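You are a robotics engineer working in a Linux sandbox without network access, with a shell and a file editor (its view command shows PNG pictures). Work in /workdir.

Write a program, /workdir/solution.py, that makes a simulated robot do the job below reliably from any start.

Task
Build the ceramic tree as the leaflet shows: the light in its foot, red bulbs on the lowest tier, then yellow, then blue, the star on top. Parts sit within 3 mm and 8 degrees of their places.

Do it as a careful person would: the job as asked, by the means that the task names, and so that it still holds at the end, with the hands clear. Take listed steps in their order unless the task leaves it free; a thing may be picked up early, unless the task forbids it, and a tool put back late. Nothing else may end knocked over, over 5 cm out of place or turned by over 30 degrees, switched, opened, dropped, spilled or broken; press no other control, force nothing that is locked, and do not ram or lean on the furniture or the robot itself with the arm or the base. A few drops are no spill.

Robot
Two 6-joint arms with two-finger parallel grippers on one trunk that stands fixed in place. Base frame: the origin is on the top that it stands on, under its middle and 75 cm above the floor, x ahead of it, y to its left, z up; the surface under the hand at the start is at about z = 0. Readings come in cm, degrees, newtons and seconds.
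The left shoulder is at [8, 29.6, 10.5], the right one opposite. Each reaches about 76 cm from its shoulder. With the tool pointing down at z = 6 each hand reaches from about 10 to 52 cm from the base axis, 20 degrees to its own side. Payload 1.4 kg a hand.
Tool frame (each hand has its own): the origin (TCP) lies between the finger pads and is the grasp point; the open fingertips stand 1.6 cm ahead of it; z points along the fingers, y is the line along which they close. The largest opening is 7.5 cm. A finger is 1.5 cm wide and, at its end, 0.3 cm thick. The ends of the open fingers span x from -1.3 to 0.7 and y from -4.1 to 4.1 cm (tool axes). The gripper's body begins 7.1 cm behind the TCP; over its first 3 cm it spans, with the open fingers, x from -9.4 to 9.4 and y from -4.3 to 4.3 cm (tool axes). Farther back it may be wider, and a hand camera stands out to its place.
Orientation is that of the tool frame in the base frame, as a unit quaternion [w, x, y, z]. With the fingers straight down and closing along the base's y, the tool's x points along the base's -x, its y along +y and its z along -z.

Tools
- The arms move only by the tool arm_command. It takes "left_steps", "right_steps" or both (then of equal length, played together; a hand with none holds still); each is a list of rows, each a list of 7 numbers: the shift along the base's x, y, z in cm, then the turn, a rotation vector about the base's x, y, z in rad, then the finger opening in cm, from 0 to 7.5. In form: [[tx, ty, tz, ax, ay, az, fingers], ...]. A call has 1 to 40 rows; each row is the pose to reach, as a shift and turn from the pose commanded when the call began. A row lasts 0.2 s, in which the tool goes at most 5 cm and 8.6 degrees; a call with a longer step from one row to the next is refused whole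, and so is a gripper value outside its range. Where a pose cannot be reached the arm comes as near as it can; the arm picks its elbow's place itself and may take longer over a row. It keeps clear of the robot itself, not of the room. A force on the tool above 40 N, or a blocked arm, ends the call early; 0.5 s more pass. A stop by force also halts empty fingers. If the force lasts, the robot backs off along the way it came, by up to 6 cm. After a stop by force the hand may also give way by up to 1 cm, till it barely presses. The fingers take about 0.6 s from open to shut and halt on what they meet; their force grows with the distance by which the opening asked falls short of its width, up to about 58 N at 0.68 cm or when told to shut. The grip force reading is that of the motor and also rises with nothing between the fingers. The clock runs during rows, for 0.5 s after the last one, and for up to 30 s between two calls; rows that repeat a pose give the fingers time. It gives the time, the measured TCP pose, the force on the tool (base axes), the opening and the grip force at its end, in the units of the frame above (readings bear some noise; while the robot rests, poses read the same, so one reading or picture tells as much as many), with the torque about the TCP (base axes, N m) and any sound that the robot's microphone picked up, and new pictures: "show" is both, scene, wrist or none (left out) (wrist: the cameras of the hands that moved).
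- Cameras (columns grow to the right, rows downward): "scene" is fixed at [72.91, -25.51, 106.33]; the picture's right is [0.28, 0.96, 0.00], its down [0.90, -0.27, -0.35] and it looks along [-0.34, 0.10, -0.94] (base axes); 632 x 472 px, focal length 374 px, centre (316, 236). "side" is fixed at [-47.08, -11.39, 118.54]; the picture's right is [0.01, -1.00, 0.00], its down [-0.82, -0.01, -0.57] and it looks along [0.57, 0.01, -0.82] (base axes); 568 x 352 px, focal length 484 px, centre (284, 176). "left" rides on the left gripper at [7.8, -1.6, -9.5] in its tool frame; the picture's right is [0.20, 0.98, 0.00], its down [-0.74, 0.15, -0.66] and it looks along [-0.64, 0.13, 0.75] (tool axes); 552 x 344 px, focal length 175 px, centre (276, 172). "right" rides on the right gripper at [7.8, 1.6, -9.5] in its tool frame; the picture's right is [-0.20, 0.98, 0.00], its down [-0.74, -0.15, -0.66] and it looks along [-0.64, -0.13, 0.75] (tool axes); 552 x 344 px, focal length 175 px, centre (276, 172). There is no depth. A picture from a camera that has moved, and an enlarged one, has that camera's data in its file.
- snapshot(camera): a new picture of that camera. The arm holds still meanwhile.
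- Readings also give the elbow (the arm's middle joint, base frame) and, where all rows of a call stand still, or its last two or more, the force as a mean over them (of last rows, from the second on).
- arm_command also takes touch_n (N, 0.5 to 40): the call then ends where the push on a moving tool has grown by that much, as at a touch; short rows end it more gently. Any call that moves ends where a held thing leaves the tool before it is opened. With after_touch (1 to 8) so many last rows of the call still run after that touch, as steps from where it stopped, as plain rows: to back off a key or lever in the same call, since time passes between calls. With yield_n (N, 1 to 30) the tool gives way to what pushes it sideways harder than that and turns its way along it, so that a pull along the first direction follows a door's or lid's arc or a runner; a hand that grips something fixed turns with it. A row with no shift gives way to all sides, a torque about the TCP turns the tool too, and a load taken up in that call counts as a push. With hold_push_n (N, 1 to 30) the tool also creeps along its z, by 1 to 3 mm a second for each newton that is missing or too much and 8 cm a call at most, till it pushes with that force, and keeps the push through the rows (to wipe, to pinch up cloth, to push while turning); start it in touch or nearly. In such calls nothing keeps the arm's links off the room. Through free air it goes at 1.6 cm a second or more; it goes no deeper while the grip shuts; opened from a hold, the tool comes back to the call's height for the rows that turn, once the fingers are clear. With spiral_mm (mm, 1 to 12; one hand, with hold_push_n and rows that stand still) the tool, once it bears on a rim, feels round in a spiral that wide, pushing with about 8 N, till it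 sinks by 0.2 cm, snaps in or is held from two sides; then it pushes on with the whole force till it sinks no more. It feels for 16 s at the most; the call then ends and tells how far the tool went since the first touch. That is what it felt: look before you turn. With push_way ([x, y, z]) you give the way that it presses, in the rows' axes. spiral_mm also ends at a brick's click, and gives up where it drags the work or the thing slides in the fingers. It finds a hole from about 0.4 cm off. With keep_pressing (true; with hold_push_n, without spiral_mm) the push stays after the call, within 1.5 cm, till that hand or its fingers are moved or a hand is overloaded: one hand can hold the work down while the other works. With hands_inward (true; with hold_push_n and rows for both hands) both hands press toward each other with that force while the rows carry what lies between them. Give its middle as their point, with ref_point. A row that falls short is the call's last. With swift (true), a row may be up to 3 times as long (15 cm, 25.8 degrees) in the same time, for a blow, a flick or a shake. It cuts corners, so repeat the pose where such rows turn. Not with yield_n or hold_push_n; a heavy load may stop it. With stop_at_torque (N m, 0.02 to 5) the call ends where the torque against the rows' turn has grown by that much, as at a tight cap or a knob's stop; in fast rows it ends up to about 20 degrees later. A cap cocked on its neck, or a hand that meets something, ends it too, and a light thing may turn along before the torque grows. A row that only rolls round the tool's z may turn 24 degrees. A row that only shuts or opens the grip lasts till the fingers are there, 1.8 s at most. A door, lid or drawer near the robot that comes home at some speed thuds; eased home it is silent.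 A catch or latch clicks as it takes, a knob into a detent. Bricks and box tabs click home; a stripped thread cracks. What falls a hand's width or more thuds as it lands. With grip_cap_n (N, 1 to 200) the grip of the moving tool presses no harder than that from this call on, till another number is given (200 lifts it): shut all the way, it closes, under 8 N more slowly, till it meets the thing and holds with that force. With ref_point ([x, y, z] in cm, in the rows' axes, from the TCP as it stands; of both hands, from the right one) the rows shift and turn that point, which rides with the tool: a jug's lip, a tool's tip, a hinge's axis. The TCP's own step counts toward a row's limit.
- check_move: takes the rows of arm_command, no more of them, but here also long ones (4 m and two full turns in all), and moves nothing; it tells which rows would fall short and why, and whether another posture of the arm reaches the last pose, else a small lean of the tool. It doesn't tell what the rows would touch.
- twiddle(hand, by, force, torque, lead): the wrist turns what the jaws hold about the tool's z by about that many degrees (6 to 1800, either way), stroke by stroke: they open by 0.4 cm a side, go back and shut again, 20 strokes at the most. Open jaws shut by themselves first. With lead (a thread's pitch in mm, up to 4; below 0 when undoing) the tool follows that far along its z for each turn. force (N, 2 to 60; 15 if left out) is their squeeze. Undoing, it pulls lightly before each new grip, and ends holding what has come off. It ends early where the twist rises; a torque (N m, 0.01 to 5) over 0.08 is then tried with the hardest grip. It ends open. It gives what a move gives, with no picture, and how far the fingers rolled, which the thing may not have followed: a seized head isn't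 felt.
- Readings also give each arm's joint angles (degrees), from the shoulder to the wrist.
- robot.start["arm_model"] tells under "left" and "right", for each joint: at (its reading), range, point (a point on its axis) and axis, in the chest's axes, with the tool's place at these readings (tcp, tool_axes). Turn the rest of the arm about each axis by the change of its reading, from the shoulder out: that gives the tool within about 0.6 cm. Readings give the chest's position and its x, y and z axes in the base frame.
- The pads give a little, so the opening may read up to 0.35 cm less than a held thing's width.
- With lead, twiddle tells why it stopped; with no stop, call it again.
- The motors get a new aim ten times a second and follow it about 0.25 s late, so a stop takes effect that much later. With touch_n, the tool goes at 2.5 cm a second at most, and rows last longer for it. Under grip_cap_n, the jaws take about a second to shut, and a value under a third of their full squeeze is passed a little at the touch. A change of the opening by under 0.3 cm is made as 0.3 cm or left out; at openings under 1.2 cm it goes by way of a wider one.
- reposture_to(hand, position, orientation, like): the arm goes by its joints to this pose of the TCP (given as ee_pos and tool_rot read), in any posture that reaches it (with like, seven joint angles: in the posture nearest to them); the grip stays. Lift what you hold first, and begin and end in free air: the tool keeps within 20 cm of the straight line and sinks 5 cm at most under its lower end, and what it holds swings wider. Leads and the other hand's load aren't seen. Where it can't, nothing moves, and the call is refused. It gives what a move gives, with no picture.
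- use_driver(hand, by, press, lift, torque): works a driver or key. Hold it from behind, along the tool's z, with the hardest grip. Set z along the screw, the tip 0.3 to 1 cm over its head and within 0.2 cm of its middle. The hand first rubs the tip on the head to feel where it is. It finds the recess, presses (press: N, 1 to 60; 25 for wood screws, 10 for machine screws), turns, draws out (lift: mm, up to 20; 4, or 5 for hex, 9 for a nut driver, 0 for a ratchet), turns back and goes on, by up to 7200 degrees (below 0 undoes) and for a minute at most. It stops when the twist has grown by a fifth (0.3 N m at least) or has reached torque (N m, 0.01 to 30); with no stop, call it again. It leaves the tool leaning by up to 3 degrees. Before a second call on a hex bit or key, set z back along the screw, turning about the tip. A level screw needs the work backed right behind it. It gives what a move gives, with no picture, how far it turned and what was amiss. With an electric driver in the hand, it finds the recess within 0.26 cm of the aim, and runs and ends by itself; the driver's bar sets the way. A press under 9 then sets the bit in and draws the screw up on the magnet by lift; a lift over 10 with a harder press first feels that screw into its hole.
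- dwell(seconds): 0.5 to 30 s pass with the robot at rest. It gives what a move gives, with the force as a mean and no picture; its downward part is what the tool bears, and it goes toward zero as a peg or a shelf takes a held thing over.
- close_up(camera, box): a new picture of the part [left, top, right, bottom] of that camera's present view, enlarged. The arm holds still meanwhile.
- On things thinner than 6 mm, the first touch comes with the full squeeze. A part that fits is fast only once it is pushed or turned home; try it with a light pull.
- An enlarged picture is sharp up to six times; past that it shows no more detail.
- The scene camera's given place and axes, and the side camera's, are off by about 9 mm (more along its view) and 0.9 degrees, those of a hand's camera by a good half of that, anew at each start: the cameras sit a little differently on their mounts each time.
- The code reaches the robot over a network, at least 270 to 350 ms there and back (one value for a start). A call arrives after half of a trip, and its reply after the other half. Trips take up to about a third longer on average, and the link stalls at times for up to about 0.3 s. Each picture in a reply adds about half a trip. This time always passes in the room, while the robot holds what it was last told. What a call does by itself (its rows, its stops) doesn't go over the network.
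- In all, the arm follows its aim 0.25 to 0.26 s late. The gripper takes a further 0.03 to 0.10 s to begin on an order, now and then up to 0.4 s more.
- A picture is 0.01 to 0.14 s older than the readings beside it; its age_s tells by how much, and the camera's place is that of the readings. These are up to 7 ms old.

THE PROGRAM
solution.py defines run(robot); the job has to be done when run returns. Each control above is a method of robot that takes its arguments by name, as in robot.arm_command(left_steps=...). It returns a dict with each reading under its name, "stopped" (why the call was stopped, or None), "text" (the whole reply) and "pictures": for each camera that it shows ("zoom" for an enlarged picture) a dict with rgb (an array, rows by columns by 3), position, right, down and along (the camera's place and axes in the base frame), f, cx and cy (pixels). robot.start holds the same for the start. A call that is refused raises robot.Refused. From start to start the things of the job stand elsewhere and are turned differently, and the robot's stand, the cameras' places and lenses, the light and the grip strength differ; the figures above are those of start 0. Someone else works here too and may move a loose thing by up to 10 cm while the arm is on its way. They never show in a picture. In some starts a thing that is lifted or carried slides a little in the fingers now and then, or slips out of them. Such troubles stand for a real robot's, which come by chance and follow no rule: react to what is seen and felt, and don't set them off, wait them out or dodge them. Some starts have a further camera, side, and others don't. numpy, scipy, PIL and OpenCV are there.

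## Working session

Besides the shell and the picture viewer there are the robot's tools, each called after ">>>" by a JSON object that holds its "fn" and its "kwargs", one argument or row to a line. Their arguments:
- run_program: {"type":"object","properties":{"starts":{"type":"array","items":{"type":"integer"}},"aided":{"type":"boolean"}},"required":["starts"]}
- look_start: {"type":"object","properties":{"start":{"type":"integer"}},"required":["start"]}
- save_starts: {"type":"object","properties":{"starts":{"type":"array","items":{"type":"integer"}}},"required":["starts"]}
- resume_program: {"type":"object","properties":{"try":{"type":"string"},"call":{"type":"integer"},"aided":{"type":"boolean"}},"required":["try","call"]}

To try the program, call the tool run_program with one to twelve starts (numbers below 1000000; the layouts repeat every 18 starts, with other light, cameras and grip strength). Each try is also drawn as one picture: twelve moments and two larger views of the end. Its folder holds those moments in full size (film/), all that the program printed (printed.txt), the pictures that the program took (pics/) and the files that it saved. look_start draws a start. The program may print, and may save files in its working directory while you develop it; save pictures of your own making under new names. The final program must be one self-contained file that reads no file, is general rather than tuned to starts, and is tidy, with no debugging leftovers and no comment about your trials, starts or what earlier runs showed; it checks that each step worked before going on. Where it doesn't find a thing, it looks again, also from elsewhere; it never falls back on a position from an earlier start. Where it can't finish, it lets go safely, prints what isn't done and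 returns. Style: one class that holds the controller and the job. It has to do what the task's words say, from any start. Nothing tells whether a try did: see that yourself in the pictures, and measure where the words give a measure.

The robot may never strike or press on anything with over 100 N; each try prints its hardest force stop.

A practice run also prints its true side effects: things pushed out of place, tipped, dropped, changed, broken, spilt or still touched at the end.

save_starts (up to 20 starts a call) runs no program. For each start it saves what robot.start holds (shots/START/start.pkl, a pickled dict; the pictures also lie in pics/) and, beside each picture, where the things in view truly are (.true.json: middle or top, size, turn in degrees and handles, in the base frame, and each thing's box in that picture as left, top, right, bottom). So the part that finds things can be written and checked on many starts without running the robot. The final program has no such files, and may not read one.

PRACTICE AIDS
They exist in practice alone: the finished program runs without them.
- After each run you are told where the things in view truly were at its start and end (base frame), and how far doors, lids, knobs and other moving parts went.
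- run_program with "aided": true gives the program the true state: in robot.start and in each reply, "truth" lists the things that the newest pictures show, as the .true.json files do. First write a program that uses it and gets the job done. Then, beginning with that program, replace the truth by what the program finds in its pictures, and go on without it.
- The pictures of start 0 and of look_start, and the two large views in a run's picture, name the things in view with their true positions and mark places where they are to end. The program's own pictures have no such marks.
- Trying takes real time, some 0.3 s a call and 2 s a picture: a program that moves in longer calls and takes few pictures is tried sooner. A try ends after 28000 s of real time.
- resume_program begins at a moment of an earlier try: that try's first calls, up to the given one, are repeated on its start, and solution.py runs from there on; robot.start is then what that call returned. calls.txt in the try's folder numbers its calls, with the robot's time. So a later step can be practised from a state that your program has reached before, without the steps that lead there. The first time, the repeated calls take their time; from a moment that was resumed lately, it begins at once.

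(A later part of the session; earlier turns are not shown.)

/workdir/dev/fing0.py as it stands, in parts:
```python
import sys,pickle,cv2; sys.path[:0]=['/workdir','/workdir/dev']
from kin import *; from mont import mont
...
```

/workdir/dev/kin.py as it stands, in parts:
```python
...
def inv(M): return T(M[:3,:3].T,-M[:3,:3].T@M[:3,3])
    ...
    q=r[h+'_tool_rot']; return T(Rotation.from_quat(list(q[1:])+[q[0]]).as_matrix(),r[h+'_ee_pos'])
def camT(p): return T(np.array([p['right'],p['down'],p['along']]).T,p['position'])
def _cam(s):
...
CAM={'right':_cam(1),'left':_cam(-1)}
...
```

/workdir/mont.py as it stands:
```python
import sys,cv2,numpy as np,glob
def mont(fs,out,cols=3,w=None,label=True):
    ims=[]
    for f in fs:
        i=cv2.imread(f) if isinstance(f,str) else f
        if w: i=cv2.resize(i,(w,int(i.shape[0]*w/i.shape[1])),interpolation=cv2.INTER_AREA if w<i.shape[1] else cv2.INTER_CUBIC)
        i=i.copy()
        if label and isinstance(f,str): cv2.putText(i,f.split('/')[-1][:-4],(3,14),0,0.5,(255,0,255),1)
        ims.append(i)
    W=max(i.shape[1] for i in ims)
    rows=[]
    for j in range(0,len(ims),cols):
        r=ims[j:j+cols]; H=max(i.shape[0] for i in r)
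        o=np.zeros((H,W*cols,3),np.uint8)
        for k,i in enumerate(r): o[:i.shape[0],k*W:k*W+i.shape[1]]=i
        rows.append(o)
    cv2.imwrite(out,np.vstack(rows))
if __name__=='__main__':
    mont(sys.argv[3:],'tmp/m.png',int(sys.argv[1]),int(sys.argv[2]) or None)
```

View /workdir/tmp/a.png

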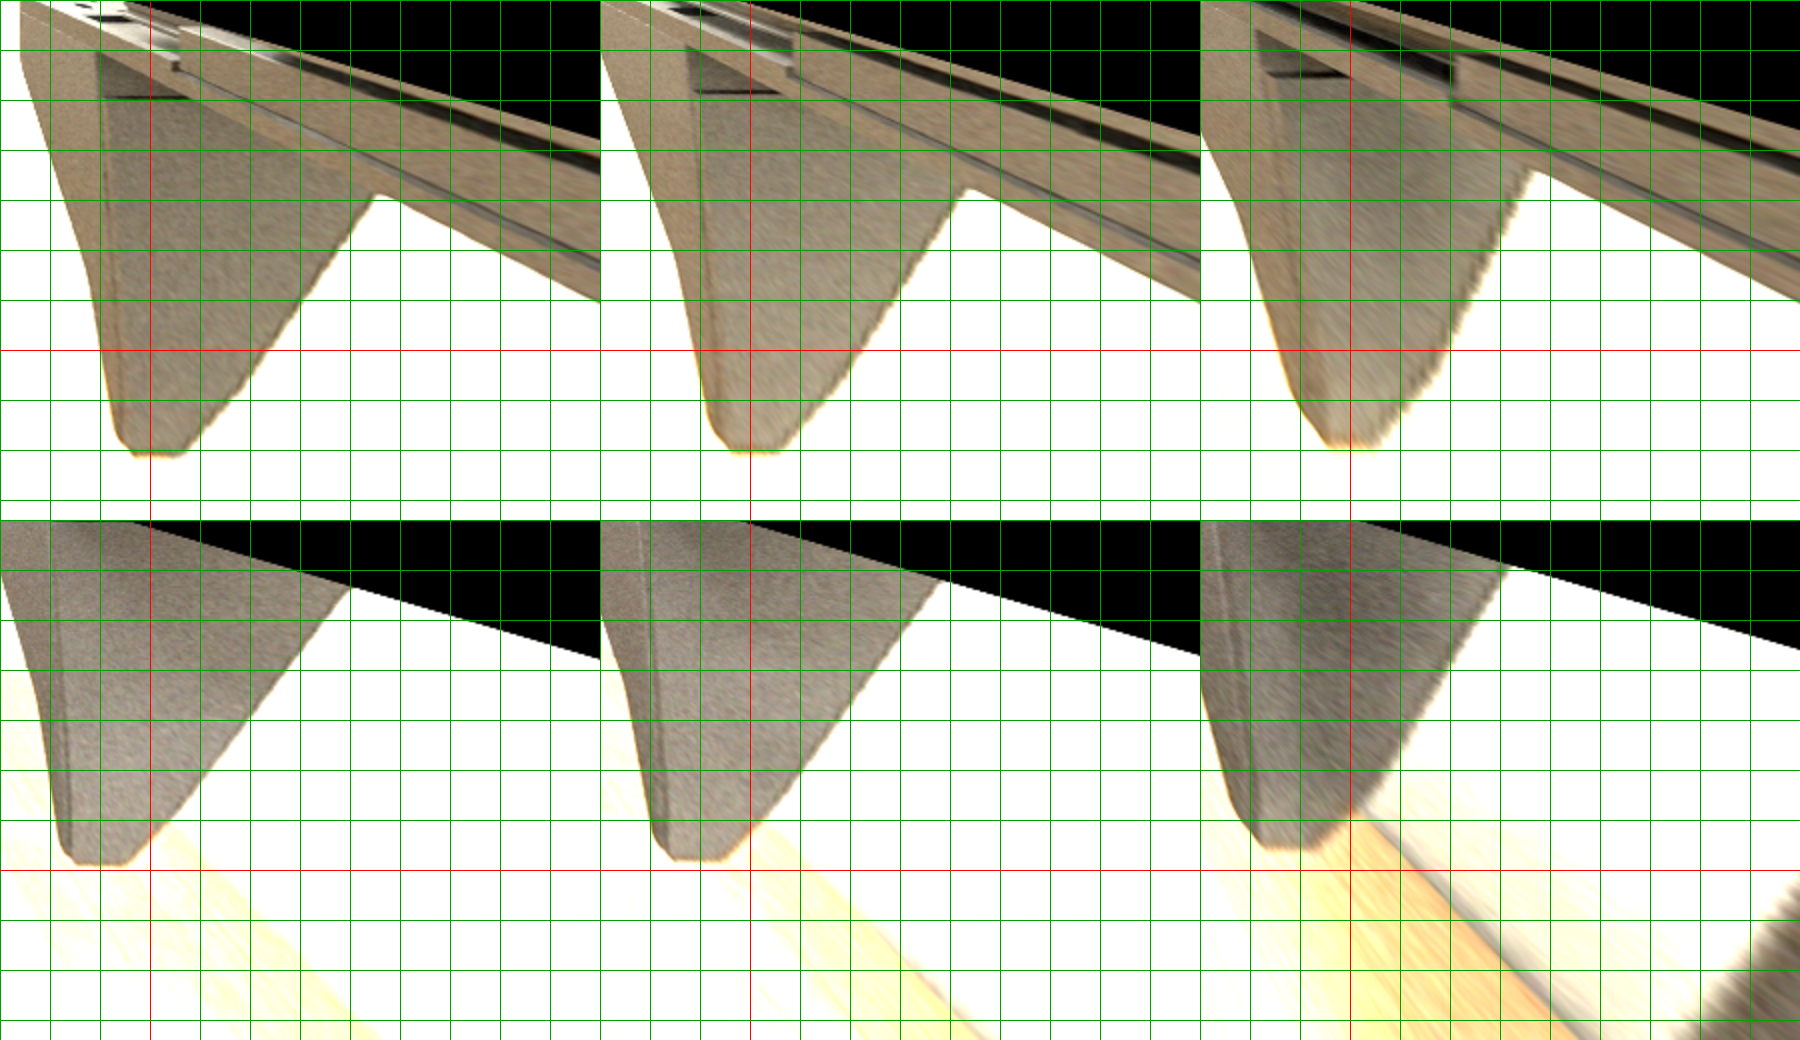

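View /workdir/tmp/b.png

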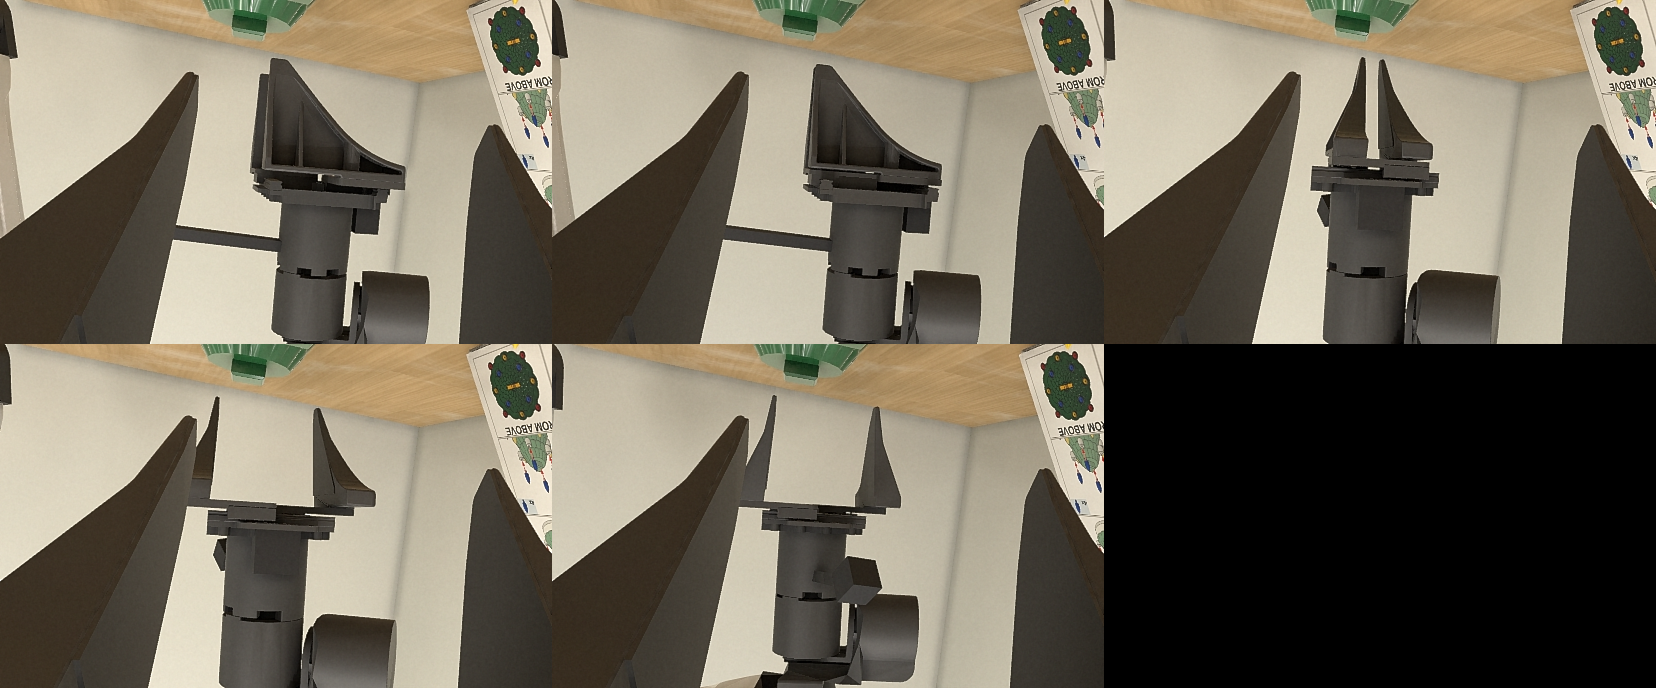

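```bash
cd /workdir; cat > dev/p1_geom.py <<'E'
"""Builds the ceramic tree of the leaflet with two soft arms and their cameras.

Every part is a set of convex solids whose outline is fitted to the pictures.  One
Kalman filter holds the places of the parts together with the errors of the arms and
cameras, so that a held part can be steered into its seat by sight.  Lengths are in cm.
"""
import itertools
from types import SimpleNamespace

import cv2
import numpy as np
from scipy.spatial import ConvexHull
from scipy.spatial.transform import Rotation

DEG = np.pi / 180
X, Y, Z = np.eye(3)


# ---------------------------------------------------------------- rigid motions

def shift(x=0.0, y=0.0, z=0.0):
    """Translations as 4x4 matrices; the arguments may be arrays."""
    place = np.stack(np.broadcast_arrays(x, y, z), -1)
    out = np.tile(np.eye(4), place.shape[:-1] + (1, 1))
    out[..., :3, 3] = place
    return out


def turn(axis, angle):
    """Rotations about axis 0, 1 or 2 as 4x4 matrices; the angle may be an array."""
    a, b = (axis + 1) % 3, (axis + 2) % 3
    out = np.tile(np.eye(4), np.shape(angle) + (1, 1))
    out[..., a, a] = out[..., b, b] = np.cos(angle)
    out[..., b, a] = np.sin(angle)
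    out[..., a, b] = -np.sin(angle)
    return out


def inverse(pose):
    out = pose.copy()
    out[..., :3, :3] = np.swapaxes(pose[..., :3, :3], -1, -2)
    out[..., :3, 3:] = -out[..., :3, :3] @ pose[..., :3, 3:]
    return out


def apply(pose, points):
    """Points (n, 3) carried by one pose or by each of many."""
    return np.asarray(points, float) @ np.swapaxes(pose[..., :3, :3], -1, -2) + pose[..., None, :3, 3]


def motion(twist):
    """The pose of a rotation vector followed by a translation."""
    out = shift(*twist[3:])
    out[:3, :3] = Rotation.from_rotvec(twist[:3]).as_matrix()
    return out


def twist_of(pose):
    return np.r_[Rotation.from_matrix(pose[:3, :3]).as_rotvec(), pose[:3, 3]]


def adjoint(pose):
    """Carries a twist from the pose's own frame into the outer one."""
    out = np.kron(np.eye(2), pose[:3, :3])
    out[3:, :3] = np.cross(pose[:3, 3], pose[:3, :3].T).T
    return out


def length(vectors):
    return np.linalg.norm(vectors, axis=-1)


def wrap(angle, period=2 * np.pi):
    return (angle + period / 2) % period - period / 2


def yaw_of(pose):
    return np.arctan2(pose[..., 1, 0], pose[..., 0, 0])


def attitude(heading, tilt):
    """The tool pointing down, then tilted toward the heading; its camera trails behind."""
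    return turn(2, heading) @ turn(1, np.pi - np.asarray(tilt))


# ---------------------------------------------------------------- arm kinematics

UPPER_ARM, FOREARM, FOREARM_RISE, WRIST = 26.4, 24.5, 6.0, 7.4
SHOULDER, FLANGE = (2.0, 0.0, 10.5), (16.63, 0.0, -4.4)
JOINT_RANGE = np.array([[-145, -60, 14.5, -88, -88, -118], [145, 118, 160, 88, 88, 118]]) * DEG
JOINT_AXES = ((2, 1), (1, 1), (1, 1), (1, 1), (2, -1), (0, 1))
JOINT_LAG = np.array([0.2, 0.38, 0.46, 0.32, 0.27, 0.26]) * DEG


def links(base, joints):
    """Frames of the six joints and of the tool, shaped (..., 7, 4, 4)."""
    steps = (shift(*base), shift(*SHOULDER), shift(z=UPPER_ARM) @ turn(1, -np.pi / 2),
             shift(FOREARM, 0, FOREARM_RISE), shift(WRIST), shift())
    frames, frame = [], np.eye(4)
    for k, (step, (axis, sign)) in enumerate(zip(steps, JOINT_AXES)):
        frame = frame @ step @ turn(axis, sign * joints[..., k])
        frames.append(frame)
    frames.append(frame @ shift(*FLANGE) @ turn(1, np.pi / 2))
    return np.stack(frames, -3)


def tool_pose(base, joints):
    return links(base, joints)[..., 6, :, :]


def solve_joints(base, pose):
    """Elbow-up joint angles for tool poses; a pose out of reach gives a straight elbow."""
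    flange = pose @ turn(1, -np.pi / 2) @ inverse(shift(*FLANGE))
    centre = flange[..., :3, 3] - base
    swing = np.arctan2(centre[..., 1], centre[..., 0])
    local = turn(2, -swing) @ flange
    side = -np.arcsin(np.clip(local[..., 1, 0], -1, 1))
    pitch = np.arctan2(-local[..., 2, 0], local[..., 0, 0])
    rest = turn(2, side) @ turn(1, -pitch) @ local
    out = length(centre[..., :2]) - WRIST * np.cos(pitch) - SHOULDER[0]
    up = centre[..., 2] + WRIST * np.sin(pitch) - SHOULDER[2]
    span, lower = np.hypot(out, up), np.hypot(FOREARM, FOREARM_RISE)

    def corner(a, b, opposite):
        return np.arccos(np.clip((a * a + b * b - opposite * opposite) / (2 * a * b), -1, 1))

    shoulder = np.arctan2(out, up) - corner(UPPER_ARM, span, lower)
    elbow = np.pi - corner(UPPER_ARM, lower, span) + np.arctan2(FOREARM_RISE, FOREARM)
    wrist = wrap(pitch - shoulder - elbow + np.pi / 2)
    return np.stack([swing, shoulder, elbow, wrist, side, np.arctan2(rest[..., 2, 1], rest[..., 1, 1])], -1)


def joint_margin(joints):
    return np.minimum(joints - JOINT_RANGE[0], JOINT_RANGE[1] - joints).min(-1)


# ---------------------------------------------------------------- convex solids

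def solid(corners, paint=None, blur=0.02):
    """The hull of some corners.  A painted solid's outline is tracked, true to within blur."""
    corners = np.asarray(corners, float)
    centre = (corners.min(0) + corners.max(0)) / 2
    planes = np.unique(ConvexHull(corners).equations.round(5), axis=0)
    return SimpleNamespace(corners=corners, planes=planes, centre=centre, paint=paint, blur=blur,
                           radius=length(corners - centre).max())


def lathe(profile, paint=None, blur=0.02, at=(0.0, 0.0), sides=28):
    """A solid of revolution about z from (radius, height) pairs."""
    angles = (np.arange(sides) + 0.5) * 2 * np.pi / sides
    grow = np.sqrt(2) if sides == 4 else 1 + (np.pi / sides) ** 2 / 3
    return solid([(at[0] + r * grow * np.cos(a), at[1] + r * grow * np.sin(a), z)
                  for r, z in profile for a in angles], paint, blur)


def disc(radius, z, paint, blur=0.02, **shape):
    return lathe([(radius, z - 0.01), (radius, z)], paint, blur, **shape)


def box(xs, ys, zs, paint=None, blur=0.02):
    return solid(list(itertools.product(xs, ys, zs)), paint, blur)


def rod(start, end, radius):
    cube = np.array(list(itertools.product((-0.6, 0.6), repeat=3)))
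    ball = radius * np.vstack([cube, np.eye(3), -np.eye(3)])
    return solid(np.vstack([ball + start, ball + end]))


def cast(eye, rays, scene):
    """How far along each ray the first solid of the scene [(pose, solids)] lies, and its paint."""
    depth, paint = np.full(len(rays), np.inf), np.full(len(rays), '', object)
    units = rays / length(rays)[:, None]
    for pose, solids in scene:
        origin, local = (eye - pose[:3, 3]) @ pose[:3, :3], units @ pose[:3, :3]
        for piece in solids:
            toward = piece.centre - origin
            near = np.flatnonzero(toward @ toward - (local @ toward) ** 2 < piece.radius ** 2)
            if not len(near):
                continue
            slope = local[near] @ piece.planes[:, :3].T
            reach = -(piece.planes[:, :3] @ origin + piece.planes[:, 3]) / np.where(slope == 0, 1e-12, slope)
            enter = np.where(slope < 0, reach, -np.inf).max(1)
            hit = (enter > 0) & (enter < np.where(slope < 0, np.inf, reach).min(1)) & (enter < depth[near])
            depth[near[hit]], paint[near[hit]] = enter[hit], piece.paint
    return depth, paint


# ---------------------------------------------------------------- outlines in pictures

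# Weights on red, green and blue that make a paint brighter than what lies around it.
PAINTS = {'red': (1.0, -1.25, 0.0), 'yellow': (0.5, 0.4, -1.5), 'blue': (-0.7, -0.3, 1.1),
          'green': (-1.2, 1.2, 0.0), 'white': (0.0, 0.0, 1.0), 'dark': (-0.45, -0.35, -0.2),
          'crease': (0.6, 0.9, 0.5)}


def project(picture, points):
    """Pixels of points given in the camera's frame."""
    return picture['f'] * points[..., :2] / np.maximum(points[..., 2:], 1e-3) + (picture['cx'], picture['cy'])


def unproject(picture, pixels):
    flat = (np.asarray(pixels, float) - (picture['cx'], picture['cy'])) / picture['f']
    return np.concatenate([flat, np.ones_like(flat[..., :1])], -1)


def in_frame(picture, pixels, border=0.0):
    size = np.array(picture['rgb'].shape[1::-1])
    return ((pixels > border) & (pixels < size - border)).all(-1)


def sample(image, pixels):
    """Bilinear look-up at an (n, m, 2) array of pixels."""
    return cv2.remap(image, (pixels - 0.5).astype(np.float32), None, cv2.INTER_LINEAR,
                     borderMode=cv2.BORDER_REPLICATE)


def outline(picture, pose, solids, scene):
    """The visible outline of painted solids at a pose; pose and scene are in the camera's frame."""
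    rows = []
    for number, piece in enumerate(solids):
        corners = apply(pose, piece.corners)
        if piece.paint is None or corners[:, 2].min() < 1:
            continue
        pixels = project(picture, corners)
        first = cv2.convexHull(pixels.astype(np.float32), returnPoints=False)[:, 0]
        second = np.roll(first, -1)
        sides = pixels[second] - pixels[first]
        run = np.r_[0, np.cumsum(length(sides))]
        count = int(np.clip(run[-1] / 5, 8, 70))
        along = (np.arange(count) + 0.5) * run[-1] / count
        k = np.searchsorted(run, along) - 1
        share = (along - run[k]) / (run[k + 1] - run[k])
        point = piece.corners[first[k]] + share[:, None] * (piece.corners[second[k]] - piece.corners[first[k]])
        normal = sides[k, ::-1] * (1, -1) / length(sides[k])[:, None]
        rows.append(np.c_[point, normal, np.full(count, number), first[k], second[k], share])
    rows = np.vstack(rows) if rows else np.empty((0, 9))
    paint = np.array([piece.paint for piece in solids], object)[rows[:, 5].astype(int)]
    points = apply(pose, rows[:, :3])
    pixels = project(picture, points)
    beside = pixels + rows[:, 3:5] * np.maximum(1.0, 0.06 * picture['f'] / points[:, 2:])
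    depth, behind = cast(np.zeros(3), unproject(picture, beside), scene + [(pose, solids)])
    keep = in_frame(picture, pixels, 3) & (depth > length(points) - 0.25) & ((behind != paint) | (paint == 'crease'))
    rows, paint = rows[keep], paint[keep]
    return SimpleNamespace(points=rows[:, :3], normals=rows[:, 3:5], pixels=pixels[keep], paint=paint, rows=rows,
                           scale=picture['f'] / points[keep, 2], unsigned=paint == 'crease',
                           blur=np.array([piece.blur for piece in solids])[rows[:, 5].astype(int)],
                           weights=np.array([PAINTS[p] for p in paint]).reshape(-1, 3))


def find_edges(image, edge, reach):
    """For each outline point the offset in pixels of the best step along its normal, and its height."""
    steps = np.arange(-np.ceil(reach.max()) - 2, np.ceil(reach.max()) + 2.1, 0.5)
    along = edge.normals[:, ::-1] * (1, -1)
    places = edge.pixels[:, None] + edge.normals[:, None] * steps[:, None]
    colours = sum(sample(image, places + side * along[:, None]) for side in (-1, 0, 1)) / 3
    profile = np.einsum('nkc,nc->nk', colours, edge.weights)
    fall = profile[:, :-4] - profile[:, 4:]
    fall[edge.unsigned] = abs(fall[edge.unsigned])
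    steps = steps[2:-2]
    peak = (fall[:, 1:-1] >= fall[:, :-2]) & (fall[:, 1:-1] >= fall[:, 2:])
    best = (np.sqrt(np.maximum(fall[:, 1:-1], 0)) * peak
            * np.exp(-0.7 * (steps[1:-1] / reach[:, None]) ** 2)).argmax(1) + 1
    before, height, after = (fall[np.arange(len(best)), best + k] for k in (-1, 0, 1))
    fine = np.clip(0.5 * (before - after) / np.minimum(before - 2 * height + after, -1e-6), -0.5, 0.5)
    return steps[best] + 0.5 * fine, height


def edge_rates(picture, pose, edge):
    """Pixels by which each outline point moves along its normal per unit twist of the body."""
    points = apply(pose, edge.points)
    pull = np.c_[edge.normals, -(edge.normals * points[:, :2]).sum(1) / points[:, 2]] * edge.scale[:, None]
    pull = pull @ pose[:3, :3]
    return np.c_[np.cross(edge.points, pull), pull]
E
cat > dev/shapes0.py <<'E'
from p1_geom import *
def sock(p,R,phase):
    out=[]
    for a in np.radians(phase+90*np.arange(4)):
        at=(R*np.cos(a),R*np.sin(a))
        out+=[lathe([(p['so'],0.1),(p['so'],p['sz']-p['sc'])],at=at),lathe([(p['so'],p['sz']-p['sc']),(p['so']-p['sc'],p['sz'])],'white',at=at),disc(p['sh'],p['sz']-p['sd'],'dark',at=at)]
    return out
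def spig(h,z0,z1,c=.1): return [lathe([(h,z0),(h,z1-c),(h-c,z1)],'crease',.05,sides=4)]
def tier(n,phase,H):
    def f(p): return [lathe([(p[n+'r0']-.35,0),(p[n+'r0'],p[n+'z0']),(p[n+'r1'],1.8),(p[n+'r2'],H-p['sp'])],'green',.1)]+spig(p[n+'h'],H-p['sp'],H,p['spc'])+sock(p,p[n+'R'],phase)
    return f
def foot(p): return [lathe([(6.6,0),(6.6,p['fd'])]),lathe([(6.6,p['fd']-p['fc']),(6.6-p['fc'],p['fd'])],'white'),lathe([(p['ft0'],p['fd']),(p['ft1'],p['fz'])],'dark'),disc(p['ft1']-.02,p['fz']+.01,'crease',.05)]+spig(p['fh'],p['fz'],5.6,p['fsc'])+[disc(p['fo'],5.61,'crease',.05)]
def light(p): return [lathe([(1.5,0),(1.5,p['lz'])],'crease',.05),disc(1.5-p['lc'],p['lz']+.01,'white'),lathe([(p['ld'],p['lz']),(p['ld1'],(p['lz']+2.6)/2),(p['ld2'],2.6)],'yellow',.05)]
def bulb(c):
    return lambda p:[lathe([(p['pe'],0),(p['pr'],p['pc']),(p['pr'],p['pl'])],c),lathe([(p['br'],p['pl']),(p['br'],p['b1']),(p['br2'],p['b2']),(p['br3'],3.7)],c)]
def tip(p): return [lathe([(p['tr0']-.25,0),(p['tr0'],p['tz0']),(p['tr1'],1.8),(p['tr2'],p['tz'])],'green',.1),lathe([(p['tc'],p['tz']),(p['tc'],5.1-p['tcc']),(p['tc']-p['tcc'],5.1)],'crease'),disc(p['th'],5.1-p['sd'],'dark')]
def star(p):
    out=[lathe([(p['pe'],0),(p['pr'],p['pc']),(p['pr'],p['pl'])],'yellow'),lathe([(p['ss'],p['sl']),(p['ss'],p['ssz'])],'yellow')]
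    zc=p['szc']
    for a in np.radians(72*np.arange(5)):
        pts=[(0,zc),(p['sR']*np.sin(a),zc+p['sR']*np.cos(a))]+[(p['sr']*np.sin(a+d),zc+p['sr']*np.cos(a+d)) for d in (-.6283,.6283)]
        out.append(solid([(x,y,z) for x,z in pts for y in (-p['st'],p['st'])],'yellow',.03))
    return out
def finger(p,s):
    st=[(p['f0z'],p['f0a'],p['f0b'],p['f0t']),(p['f1z'],p['f1a'],p['f1b'],p['f1t']),(p['f2z'],p['f2a'],p['f2b'],p['f2t']),(p['f3z'],p['f3a'],p['f3b'],p['f3t']),(-5.4,p['f4a'],p['f4b'],p['f4t'])]
    c=lambda st:[(x,s*y,z) for z,a,b,t in st for x in (a,b) for y in (0,t)]
    return [solid(c(st[:4]),'dark'),solid(c(st[3:]),'dark',.05)]
def fingers(p,w): return [solid(k.corners+[0,s*w/2,0],k.paint,k.blur) for s in (-1,1) for k in finger(p,s)]
P=dict(so=.8,sz=2.2,sc=.06,sh=.29,sd=.04,sp=1.2,spc=.1,
 Lr0=6.7,Lz0=.5,Lr1=6.1,Lr2=3.8,Lh=1.6,LR=7.14,Mr0=5.4,Mz0=.5,Mr1=4.8,Mr2=2.8,Mh=1.25,MR=5.75,Sr0=4.0,Sz0=.5,Sr1=3.6,Sr2=1.9,Sh=.9,SR=4.6,
 fd=1.,fc=.05,ft0=3.8,ft1=3.6,fz=4.0,fh=2.2,fsc=.2,fo=1.55,lz=2.2,lc=.05,ld=.7,ld1=.55,ld2=.15,
 pe=.12,pr=.24,pc=.2,pl=1.05,br=.6,b1=2.4,br2=.42,b2=3.05,br3=.06,tr0=2.8,tz0=.4,tr1=2.1,tr2=.95,tz=4.,tc=.8,tcc=.06,th=.29,
 ss=.55,sl=1.,ssz=2.4,szc=3.15,sR=1.98,sr=.9,st=.4,
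 f0z=1.6,f0a=.3,f0b=-.6,f0t=.22,f1z=1.25,f1a=.5,f1b=-.95,f1t=.26,f2z=.2,f2a=.5,f2b=-1.85,f2t=.36,f3z=-1.8,f3a=.5,f3b=-3.2,f3t=.6,f4a=.5,f4b=-5.8,f4t=1.8)
MAKE=dict(large=tier('L',45,6.),medium=tier('M',0,5.6),small=tier('S',45,5.2),foot=foot,light=light,blue=bulb('blue'),red=bulb('red'),yellow=bulb('yellow'),tip=tip,star=star)
E
cd dev; python3 - <<'E'
import p1_geom as g, kin, numpy as np
rng=np.random.default_rng(0); q=rng.uniform([-1,0,.5,0,-1,-1],[1,1,2,1.4,1,1],(5,6))
M=g.tool_pose(kin.BASE['right'],q); print(max(abs(M[i]-kin.fk('right',q[i])).max() for i in range(5)), abs(g.solve_joints(kin.BASE['right'],M)-q).max(), abs(g.attitude(.3,.4)[:3,:3]-kin.att(.3,.4)).max())
E
```

```text
1.4210854715202004e-14 8.881784197001252e-16 0.0
```

```bash
cd /workdir; cat >> dev/p1_geom.py <<'E'


def best_shift(picture, pose, solids, scene, spread, yaws):
    """Slides the outline over the picture at several yaws; gives the best pose and its score."""
    centre = apply(pose, [np.mean([piece.centre for piece in solids], 0)])[0]
    scale = picture['f'] / centre[2]
    local = apply(inverse(pose), [centre])[0]
    pull = scale * np.c_[np.eye(2), -centre[:2] / centre[2]] @ pose[:3, :3]
    rates = np.c_[np.cross(local, pull), pull]
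    scatter = rates @ spread @ rates.T + np.eye(2)
    step = max(1.0, 0.13 * scale)
    limits = np.minimum(np.ceil(3.5 * np.sqrt(np.diag(scatter)) / step), 45)
    shifts = step * np.array(list(itertools.product(*(np.arange(-k, k + 1) for k in limits))))
    distance = (shifts @ np.linalg.inv(scatter) * shifts).sum(1)
    shifts, distance = shifts[distance < 13], distance[distance < 13]
    image = cv2.GaussianBlur(picture['rgb'].astype(np.float32), (0, 0), 0.6 * step)
    planes = {p: image @ np.float32(PAINTS[p]) for p in {piece.paint for piece in solids} - {None}}
    best = pose, 0.0
    for yaw in yaws:
        turned = pose @ turn(2, yaw)
        edge = outline(picture, turned, solids, scene)
        total, count = np.zeros(len(shifts)), 6.0
        for paint, plane in planes.items():
            some = np.flatnonzero(edge.paint == paint)
            some = some[::1 + len(some) // 70]
            if len(some):
                places, across = edge.pixels[some, None] + shifts, 1.4 * step * edge.normals[some, None]
                fall = (sample(plane, places - across) - sample(plane, places + across)) / 50
                fall = abs(fall) if paint == 'crease' else fall
                total += np.tanh(fall).sum(0)
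                count += len(some)
        score = total / count - 0.012 * distance
        if score.max() > best[1]:
            best = turned @ motion(spread @ rates.T @ np.linalg.solve(scatter, shifts[score.argmax()])), score.max()
    return best


def fit_outline(picture, pose, expected, spread, solids, scene):
    """Refines a pose on the picture's edges, held by a prior (expected pose, covariance).

    Gives the pose, the picture's information matrix on it, the share of the outline that
    met an edge and the number of outline points; None where too little of it is in view.
    """
    image = cv2.GaussianBlur(picture['rgb'].astype(np.float32), (0, 0), 0.6)
    for width in (0.3, 0.18, 0.1, 0.06):
        edge = outline(picture, pose, solids, scene)
        if len(edge.points) < 10:
            return None
        noise = np.hypot(0.35, edge.blur * edge.scale)
        reach = 1.0 + np.hypot(width, 2 * edge.blur) * edge.scale
        offsets, height = find_edges(image, edge, reach)
        rates, start = edge_rates(picture, pose, edge), twist_of(inverse(expected) @ pose)
        step = np.zeros(6)
        for tolerance in (reach / 2, reach / 4 + noise, 1.5 * noise, 1.5 * noise):
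            weight = np.clip(height / 20, 0, 1) / noise ** 2 / (1 + ((offsets - rates @ step) / tolerance) ** 2) ** 2
            information = 0.25 * (rates.T * weight) @ rates
            pull = 0.25 * (rates.T * weight) @ (offsets + rates @ start)
            step = spread @ np.linalg.solve(np.eye(6) + information @ spread, pull) - start
        pose = pose @ motion(step)
    met = (abs(offsets - rates @ step) < 2.5 * noise) & (height > 10)
    return SimpleNamespace(pose=pose, information=information, count=len(met),
                           share=np.average(met, weights=np.where(edge.unsigned, 0.4, 1.0)))
E
cat > dev/sfit.py <<'E'
import sys,pickle,json; sys.path[:0]=['/workdir','/workdir/dev']
from shapes0 import *
import kin
from mont import mont
from scipy.optimize import least_squares
np.set_printoptions(precision=3,suppress=True,linewidth=170)
def camT(p):
    M=np.eye(4); M[:3,:3]=np.array([p['right'],p['down'],p['along']]).T; M[:3,3]=p['position']; return M
def loadpic(f):
    p=json.load(open(f[:-4]+'.json')); p['rgb']=cv2.imread(f)[...,::-1].copy(); return p
def draw(pic,pose,solids,scene,crop=True,size=400):
    e=outline(pic,pose,solids,scene); im=pic['rgb'][...,::-1].copy()
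    if not len(e.pixels): return cv2.resize(im,(size,size))
    c=(e.pixels.max(0)+e.pixels.min(0))/2; h=(e.pixels.max(0)-e.pixels.min(0)).max()/2*1.12; k=size/2/h
    A=np.array([[k,0,size/2-k*(c[0]-.5)],[0,k,size/2-k*(c[1]-.5)]]); im=cv2.warpAffine(im,A,(size,size),flags=cv2.INTER_CUBIC)
    for u in (e.pixels-c)*k+size/2: cv2.circle(im,tuple((u*16).astype(int).tolist()),14,(255,0,255),-1,cv2.LINE_AA,4)
    return im
def acquire(pic,pose,solids,scene,yaws=(0,),s=(.05,.05,.05,1.2,1.2,1.2)):
    S=np.diag(s)**2
    p1,sc=best_shift(pic,pose,solids,scene,S,yaws)
    f=fit_outline(pic,p1,p1,S,solids,scene)
    if f is not None: f=fit_outline(pic,f.pose,p1,S,solids,scene)
    return f,sc
def bundle(views,P,names,rounds=(.15,.08,.05),prior=.3,ps=(.06,.06,.06,2,2,2)):
    """views: dicts pic, pose (or key shared), make(P), scene"""
    keys=sorted({v['key'] for v in views},key=str); poses={v['key']:v['pose'] for v in views}; P0=dict(P)
    for width in rounds:
        obs=[]
        for v in views:
            sol=v['make'](P); e=outline(v['pic'],poses[v['key']],sol,v['scene']); im=cv2.GaussianBlur(v['pic']['rgb'].astype(np.float32),(0,0),.6)
            off,h=find_edges(im,e,1+np.hypot(width,2*e.blur)*e.scale); noise=np.hypot(.35,e.blur*e.scale)
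            def pts(sol):
                r=e.rows; out=np.zeros((len(r),3))
                for k in set(r[:,5].astype(int)):
                    m=r[:,5]==k; C=sol[k].corners; out[m]=C[r[m,6].astype(int)]*(1-r[m,8:9])+C[r[m,7].astype(int)]*r[m,8:9]
                return out
            R=edge_rates(v['pic'],poses[v['key']],e); J=np.zeros((len(R),len(names)+6*len(keys))); k=keys.index(v['key']); J[:,len(names)+6*k:len(names)+6*k+6]=R
            for j,n in enumerate(names):
                if n in v.get('uses',names): J[:,j]=((pts(v['make'](dict(P,**{n:P[n]+.01})))-e.points)/.01*R[:,3:]).sum(1)
            w=np.sqrt(np.clip(h/20,0,1))/noise; obs.append((J*w[:,None],off*w))
        J=np.vstack([o[0] for o in obs]); y=np.concatenate([o[1] for o in obs]); x=np.zeros(J.shape[1])
        pr=np.r_[np.full(len(names),prior),np.tile(ps,len(keys))]; x0=np.r_[[P0[n]-P[n] for n in names],np.zeros(6*len(keys))]
        for t in (6,4,3,2,2,2):
            w=1/(1+((y-J@x)/t)**2)**2; H=(J.T*w)@J*.25+np.diag(1/pr**2); x=np.linalg.solve(H,(J.T*w)@y*.25+x0/pr**2)
        for j,n in enumerate(names): P[n]+=x[j]
        for k,key in enumerate(keys): poses[key]=poses[key]@motion(x[len(names)+6*k:len(names)+6*k+6])
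    sd=np.sqrt(np.diag(np.linalg.inv(H)))
    print(' '.join('%s=%.3f(%.3f)'%(n,P[n],sd[j]) for j,n in enumerate(names)),'| median',np.median(abs(y-J@x)).round(2))
    for v in views: v['pose']=poses[v['key']]
    return P
E
cat > dev/sfit_fing.py <<'E'
from sfit import *
L=pickle.load(open('/workdir/runs/008_start31/log.pkl','rb'))
V=[]
for e in L[:16]:
    w=e['tag'][1]; V.append(dict(pic=e['pic'],key=e['cam'],pose=inverse(kin.CAM[e['cam']]),make=lambda p,w=w:fingers(p,w),scene=[]))
for h in('left','right'):
    v=[v for v in V if v['key']==h][1]; f,sc=acquire(v['pic'],v['pose'],v['make'](P),[],s=(.01,.01,.01,.4,.4,.4)); print(sc,f.share,twist_of(inverse(f.pose)@inverse(kin.CAM[h])))
    for v in V:
        if v['key']==h: v['pose']=f.pose
names=[n for n in P if n[0]=='f' and n[1].isdigit() and n not in('f0z','f2a')]
P=bundle(V,P,names,rounds=(.25,.2,.15,.1,.06,.05),ps=(.01,.01,.01,1,1,1))
for v in V[::8]: print(v['key'],twist_of(inverse(kin.CAM[v['key']])@inverse(v['pose'])),inverse(v['pose'])[:3,3])
mont([draw(v['pic'],v['pose'],v['make'](P),[],size=450) for v in V[::2]],'/workdir/tmp/m.png',4)
pickle.dump(P,open('/workdir/dev/P.pkl','wb'))
E
cd dev; time python3 sfit_fing.py
```

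```text
0.5507388056953577 0.5 [ 0.007  0.004 -0.002  0.006 -0.004 -0.653]
0.262497017926156 0.3333333333333333 [-0.015  0.005  0.008 -0.193 -0.218 -0.594]
f0a=0.392(0.083) f0b=-0.558(0.142) f0t=0.256(0.033) f1z=1.359(0.123) f1a=0.430(0.086) f1b=-0.880(0.140) f1t=0.305(0.022) f2z=0.277(0.193) f2b=-1.932(0.160) f2t=0.360(0.300) f3z=-1.326(0.046) f3a=0.362(0.084) f3b=-3.022(0.096) f3t=0.730(0.013) f4a=0.623(0.092) f4b=-5.752(0.100) f4t=1.999(0.023) | median 0.53
left [ 0.059 -0.001  0.007 -0.012  1.195 -0.432] [  7.244  -1.516 -10.612]
right [-0.025 -0.053  0.041  0.657  0.171 -0.21 ] [ 7.726  2.275 -9.77 ]
real	0m3.044s
user	0m3.447s
sys	0m0.197s
```

View /workdir/tmp/m.png

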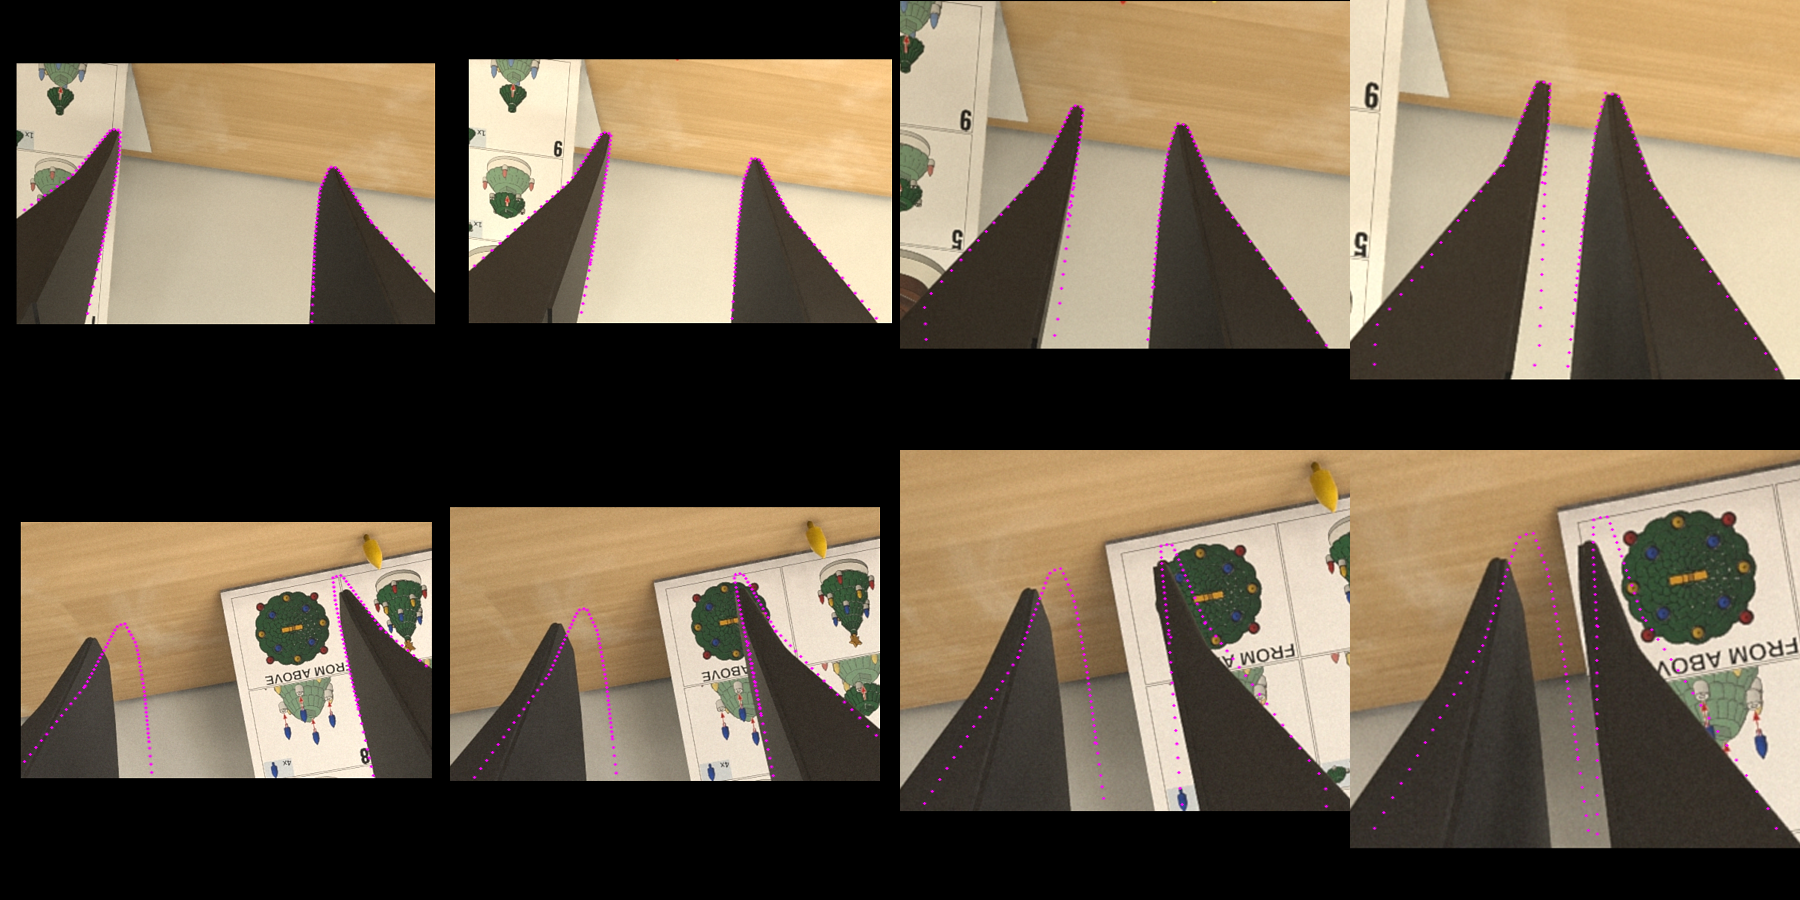

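```bash
cd /workdir/dev; python3 - <<'E'
s=open('p1_geom.py').read()
a=s.index('def edge_rates'); b=s.index('def fit_outline')
s=s[:a]+'''def edge_rates(picture, pose, edge, directions=None):
    """Pixels by which each outline point moves along its normal per unit twist of the body."""
    directions = edge.normals if directions is None else np.tile(directions, (len(edge.points), 1))
    points = apply(pose, edge.points)
    pull = np.c_[directions, -(directions * points[:, :2]).sum(1) / points[:, 2]] * edge.scale[:, None]
    pull = pull @ pose[:3, :3]
    return np.c_[np.cross(edge.points, pull), pull]


def sweep_outline(picture, pose, spread, solids, scene, planes):
    """Tries poses on a grid within the spread (a covariance); gives the best and its score.

    planes keeps the smoothed colour planes of the picture from one call to the next.
    """
    edge = outline(picture, pose, solids, scene)
    if len(edge.points) < 10:
        return pose, 0.0
    values, vectors = np.linalg.eigh(spread)
    root = vectors * np.sqrt(np.maximum(values, 0))
    flow = np.stack([edge_rates(picture, pose, edge, way) @ root for way in np.eye(2)], 1)
    values, vectors = np.linalg.eigh(np.einsum('nia,nib->ab', flow, flow) / len(flow))
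    root, flow, sigma = root @ vectors, flow @ vectors, np.sqrt(np.maximum(values, 1e-9))
    finest = 1.4 ** np.round(np.log(max(1.0, 0.13 * edge.scale.mean())) / np.log(1.4))
    centre, limits = np.zeros(6), np.where(sigma > 0.1 * sigma[-1], 3.6 * sigma, 0)
    while True:
        step = finest
        while np.prod(2 * np.floor(limits / step) + 1) > 5000:
            step *= 1.4
        counts = (limits / step).astype(int)
        grid = centre + (np.indices(2 * counts + 1).reshape(6, -1).T - counts) * step / sigma
        grid = grid[(grid ** 2).sum(1) < max(14, centre @ centre + 1)]
        total, count = np.zeros(len(grid)), 6.0
        for paint in set(edge.paint):
            if (paint, step) not in planes:
                plane = picture['rgb'].astype(np.float32) @ np.float32(PAINTS[paint])
                planes[paint, step] = cv2.GaussianBlur(plane, (0, 0), 0.6 * step)
            some = np.flatnonzero(edge.paint == paint)
            some = some[::1 + len(some) // 60]
            places = edge.pixels[some, None] + np.swapaxes(flow[some] @ grid.T, 1, 2)
            inner, outer = (sample(planes[paint, step], places + side * step * edge.normals[some, None])
                            for side in (-1.4, 1.4))
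            total += np.tanh((abs(inner - outer) if paint == 'crease' else inner - outer) / 50).sum(0)
            count += len(some)
        score = total / count - 0.01 * (grid ** 2).sum(1)
        centre, limits = grid[score.argmax()], np.minimum(limits, 1.5 * step)
        if step == finest:
            return pose @ motion(root @ centre), score.max()


'''+s[b:]
open('p1_geom.py','w').write(s)
s=open('sfit.py').read()
s=s.replace("p1,sc=best_shift(pic,pose,solids,scene,S,yaws)","pl={}; p1,sc=max((sweep_outline(pic,pose@turn(2,y),S,solids,scene,pl) for y in yaws),key=lambda t:t[1])")
open('sfit.py','w').write(s)
s=open('sfit_fing.py').read()
s=s.replace("s=(.01,.01,.01,.4,.4,.4)","s=(.015,.015,.015,.5,.5,.5)")
open('sfit_fing.py','w').write(s)
E
time python3 sfit_fing.py
```

```text
0.6356364203545924 0.5906735751295337 [ 0.015  0.024 -0.006 -0.058 -0.022 -0.841]
0.4737029033096772 0.7080745341614907 [-0.029  0.015  0.013 -1.069  0.126  1.234]
f0a=0.506(0.053) f0b=-0.539(0.079) f0t=0.277(0.010) f1z=1.251(0.177) f1a=0.573(0.063) f1b=-0.891(0.174) f1t=0.297(0.034) f2z=0.239(0.132) f2b=-1.849(0.111) f2t=0.517(0.060) f3z=-1.149(0.045) f3a=0.471(0.055) f3b=-2.767(0.070) f3t=0.750(0.012) f4a=0.524(0.065) f4b=-5.769(0.079) f4t=2.351(0.023) | median 0.35
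left [ 0.03   0.003  0.006 -0.033  0.69  -0.511] [  7.663  -1.625 -10.338]
right [ 0.043 -0.006  0.01   0.367  0.23   1.682] [ 6.523  1.731 -8.384]
real	0m2.572s
user	0m3.168s
sys	0m0.170s
```

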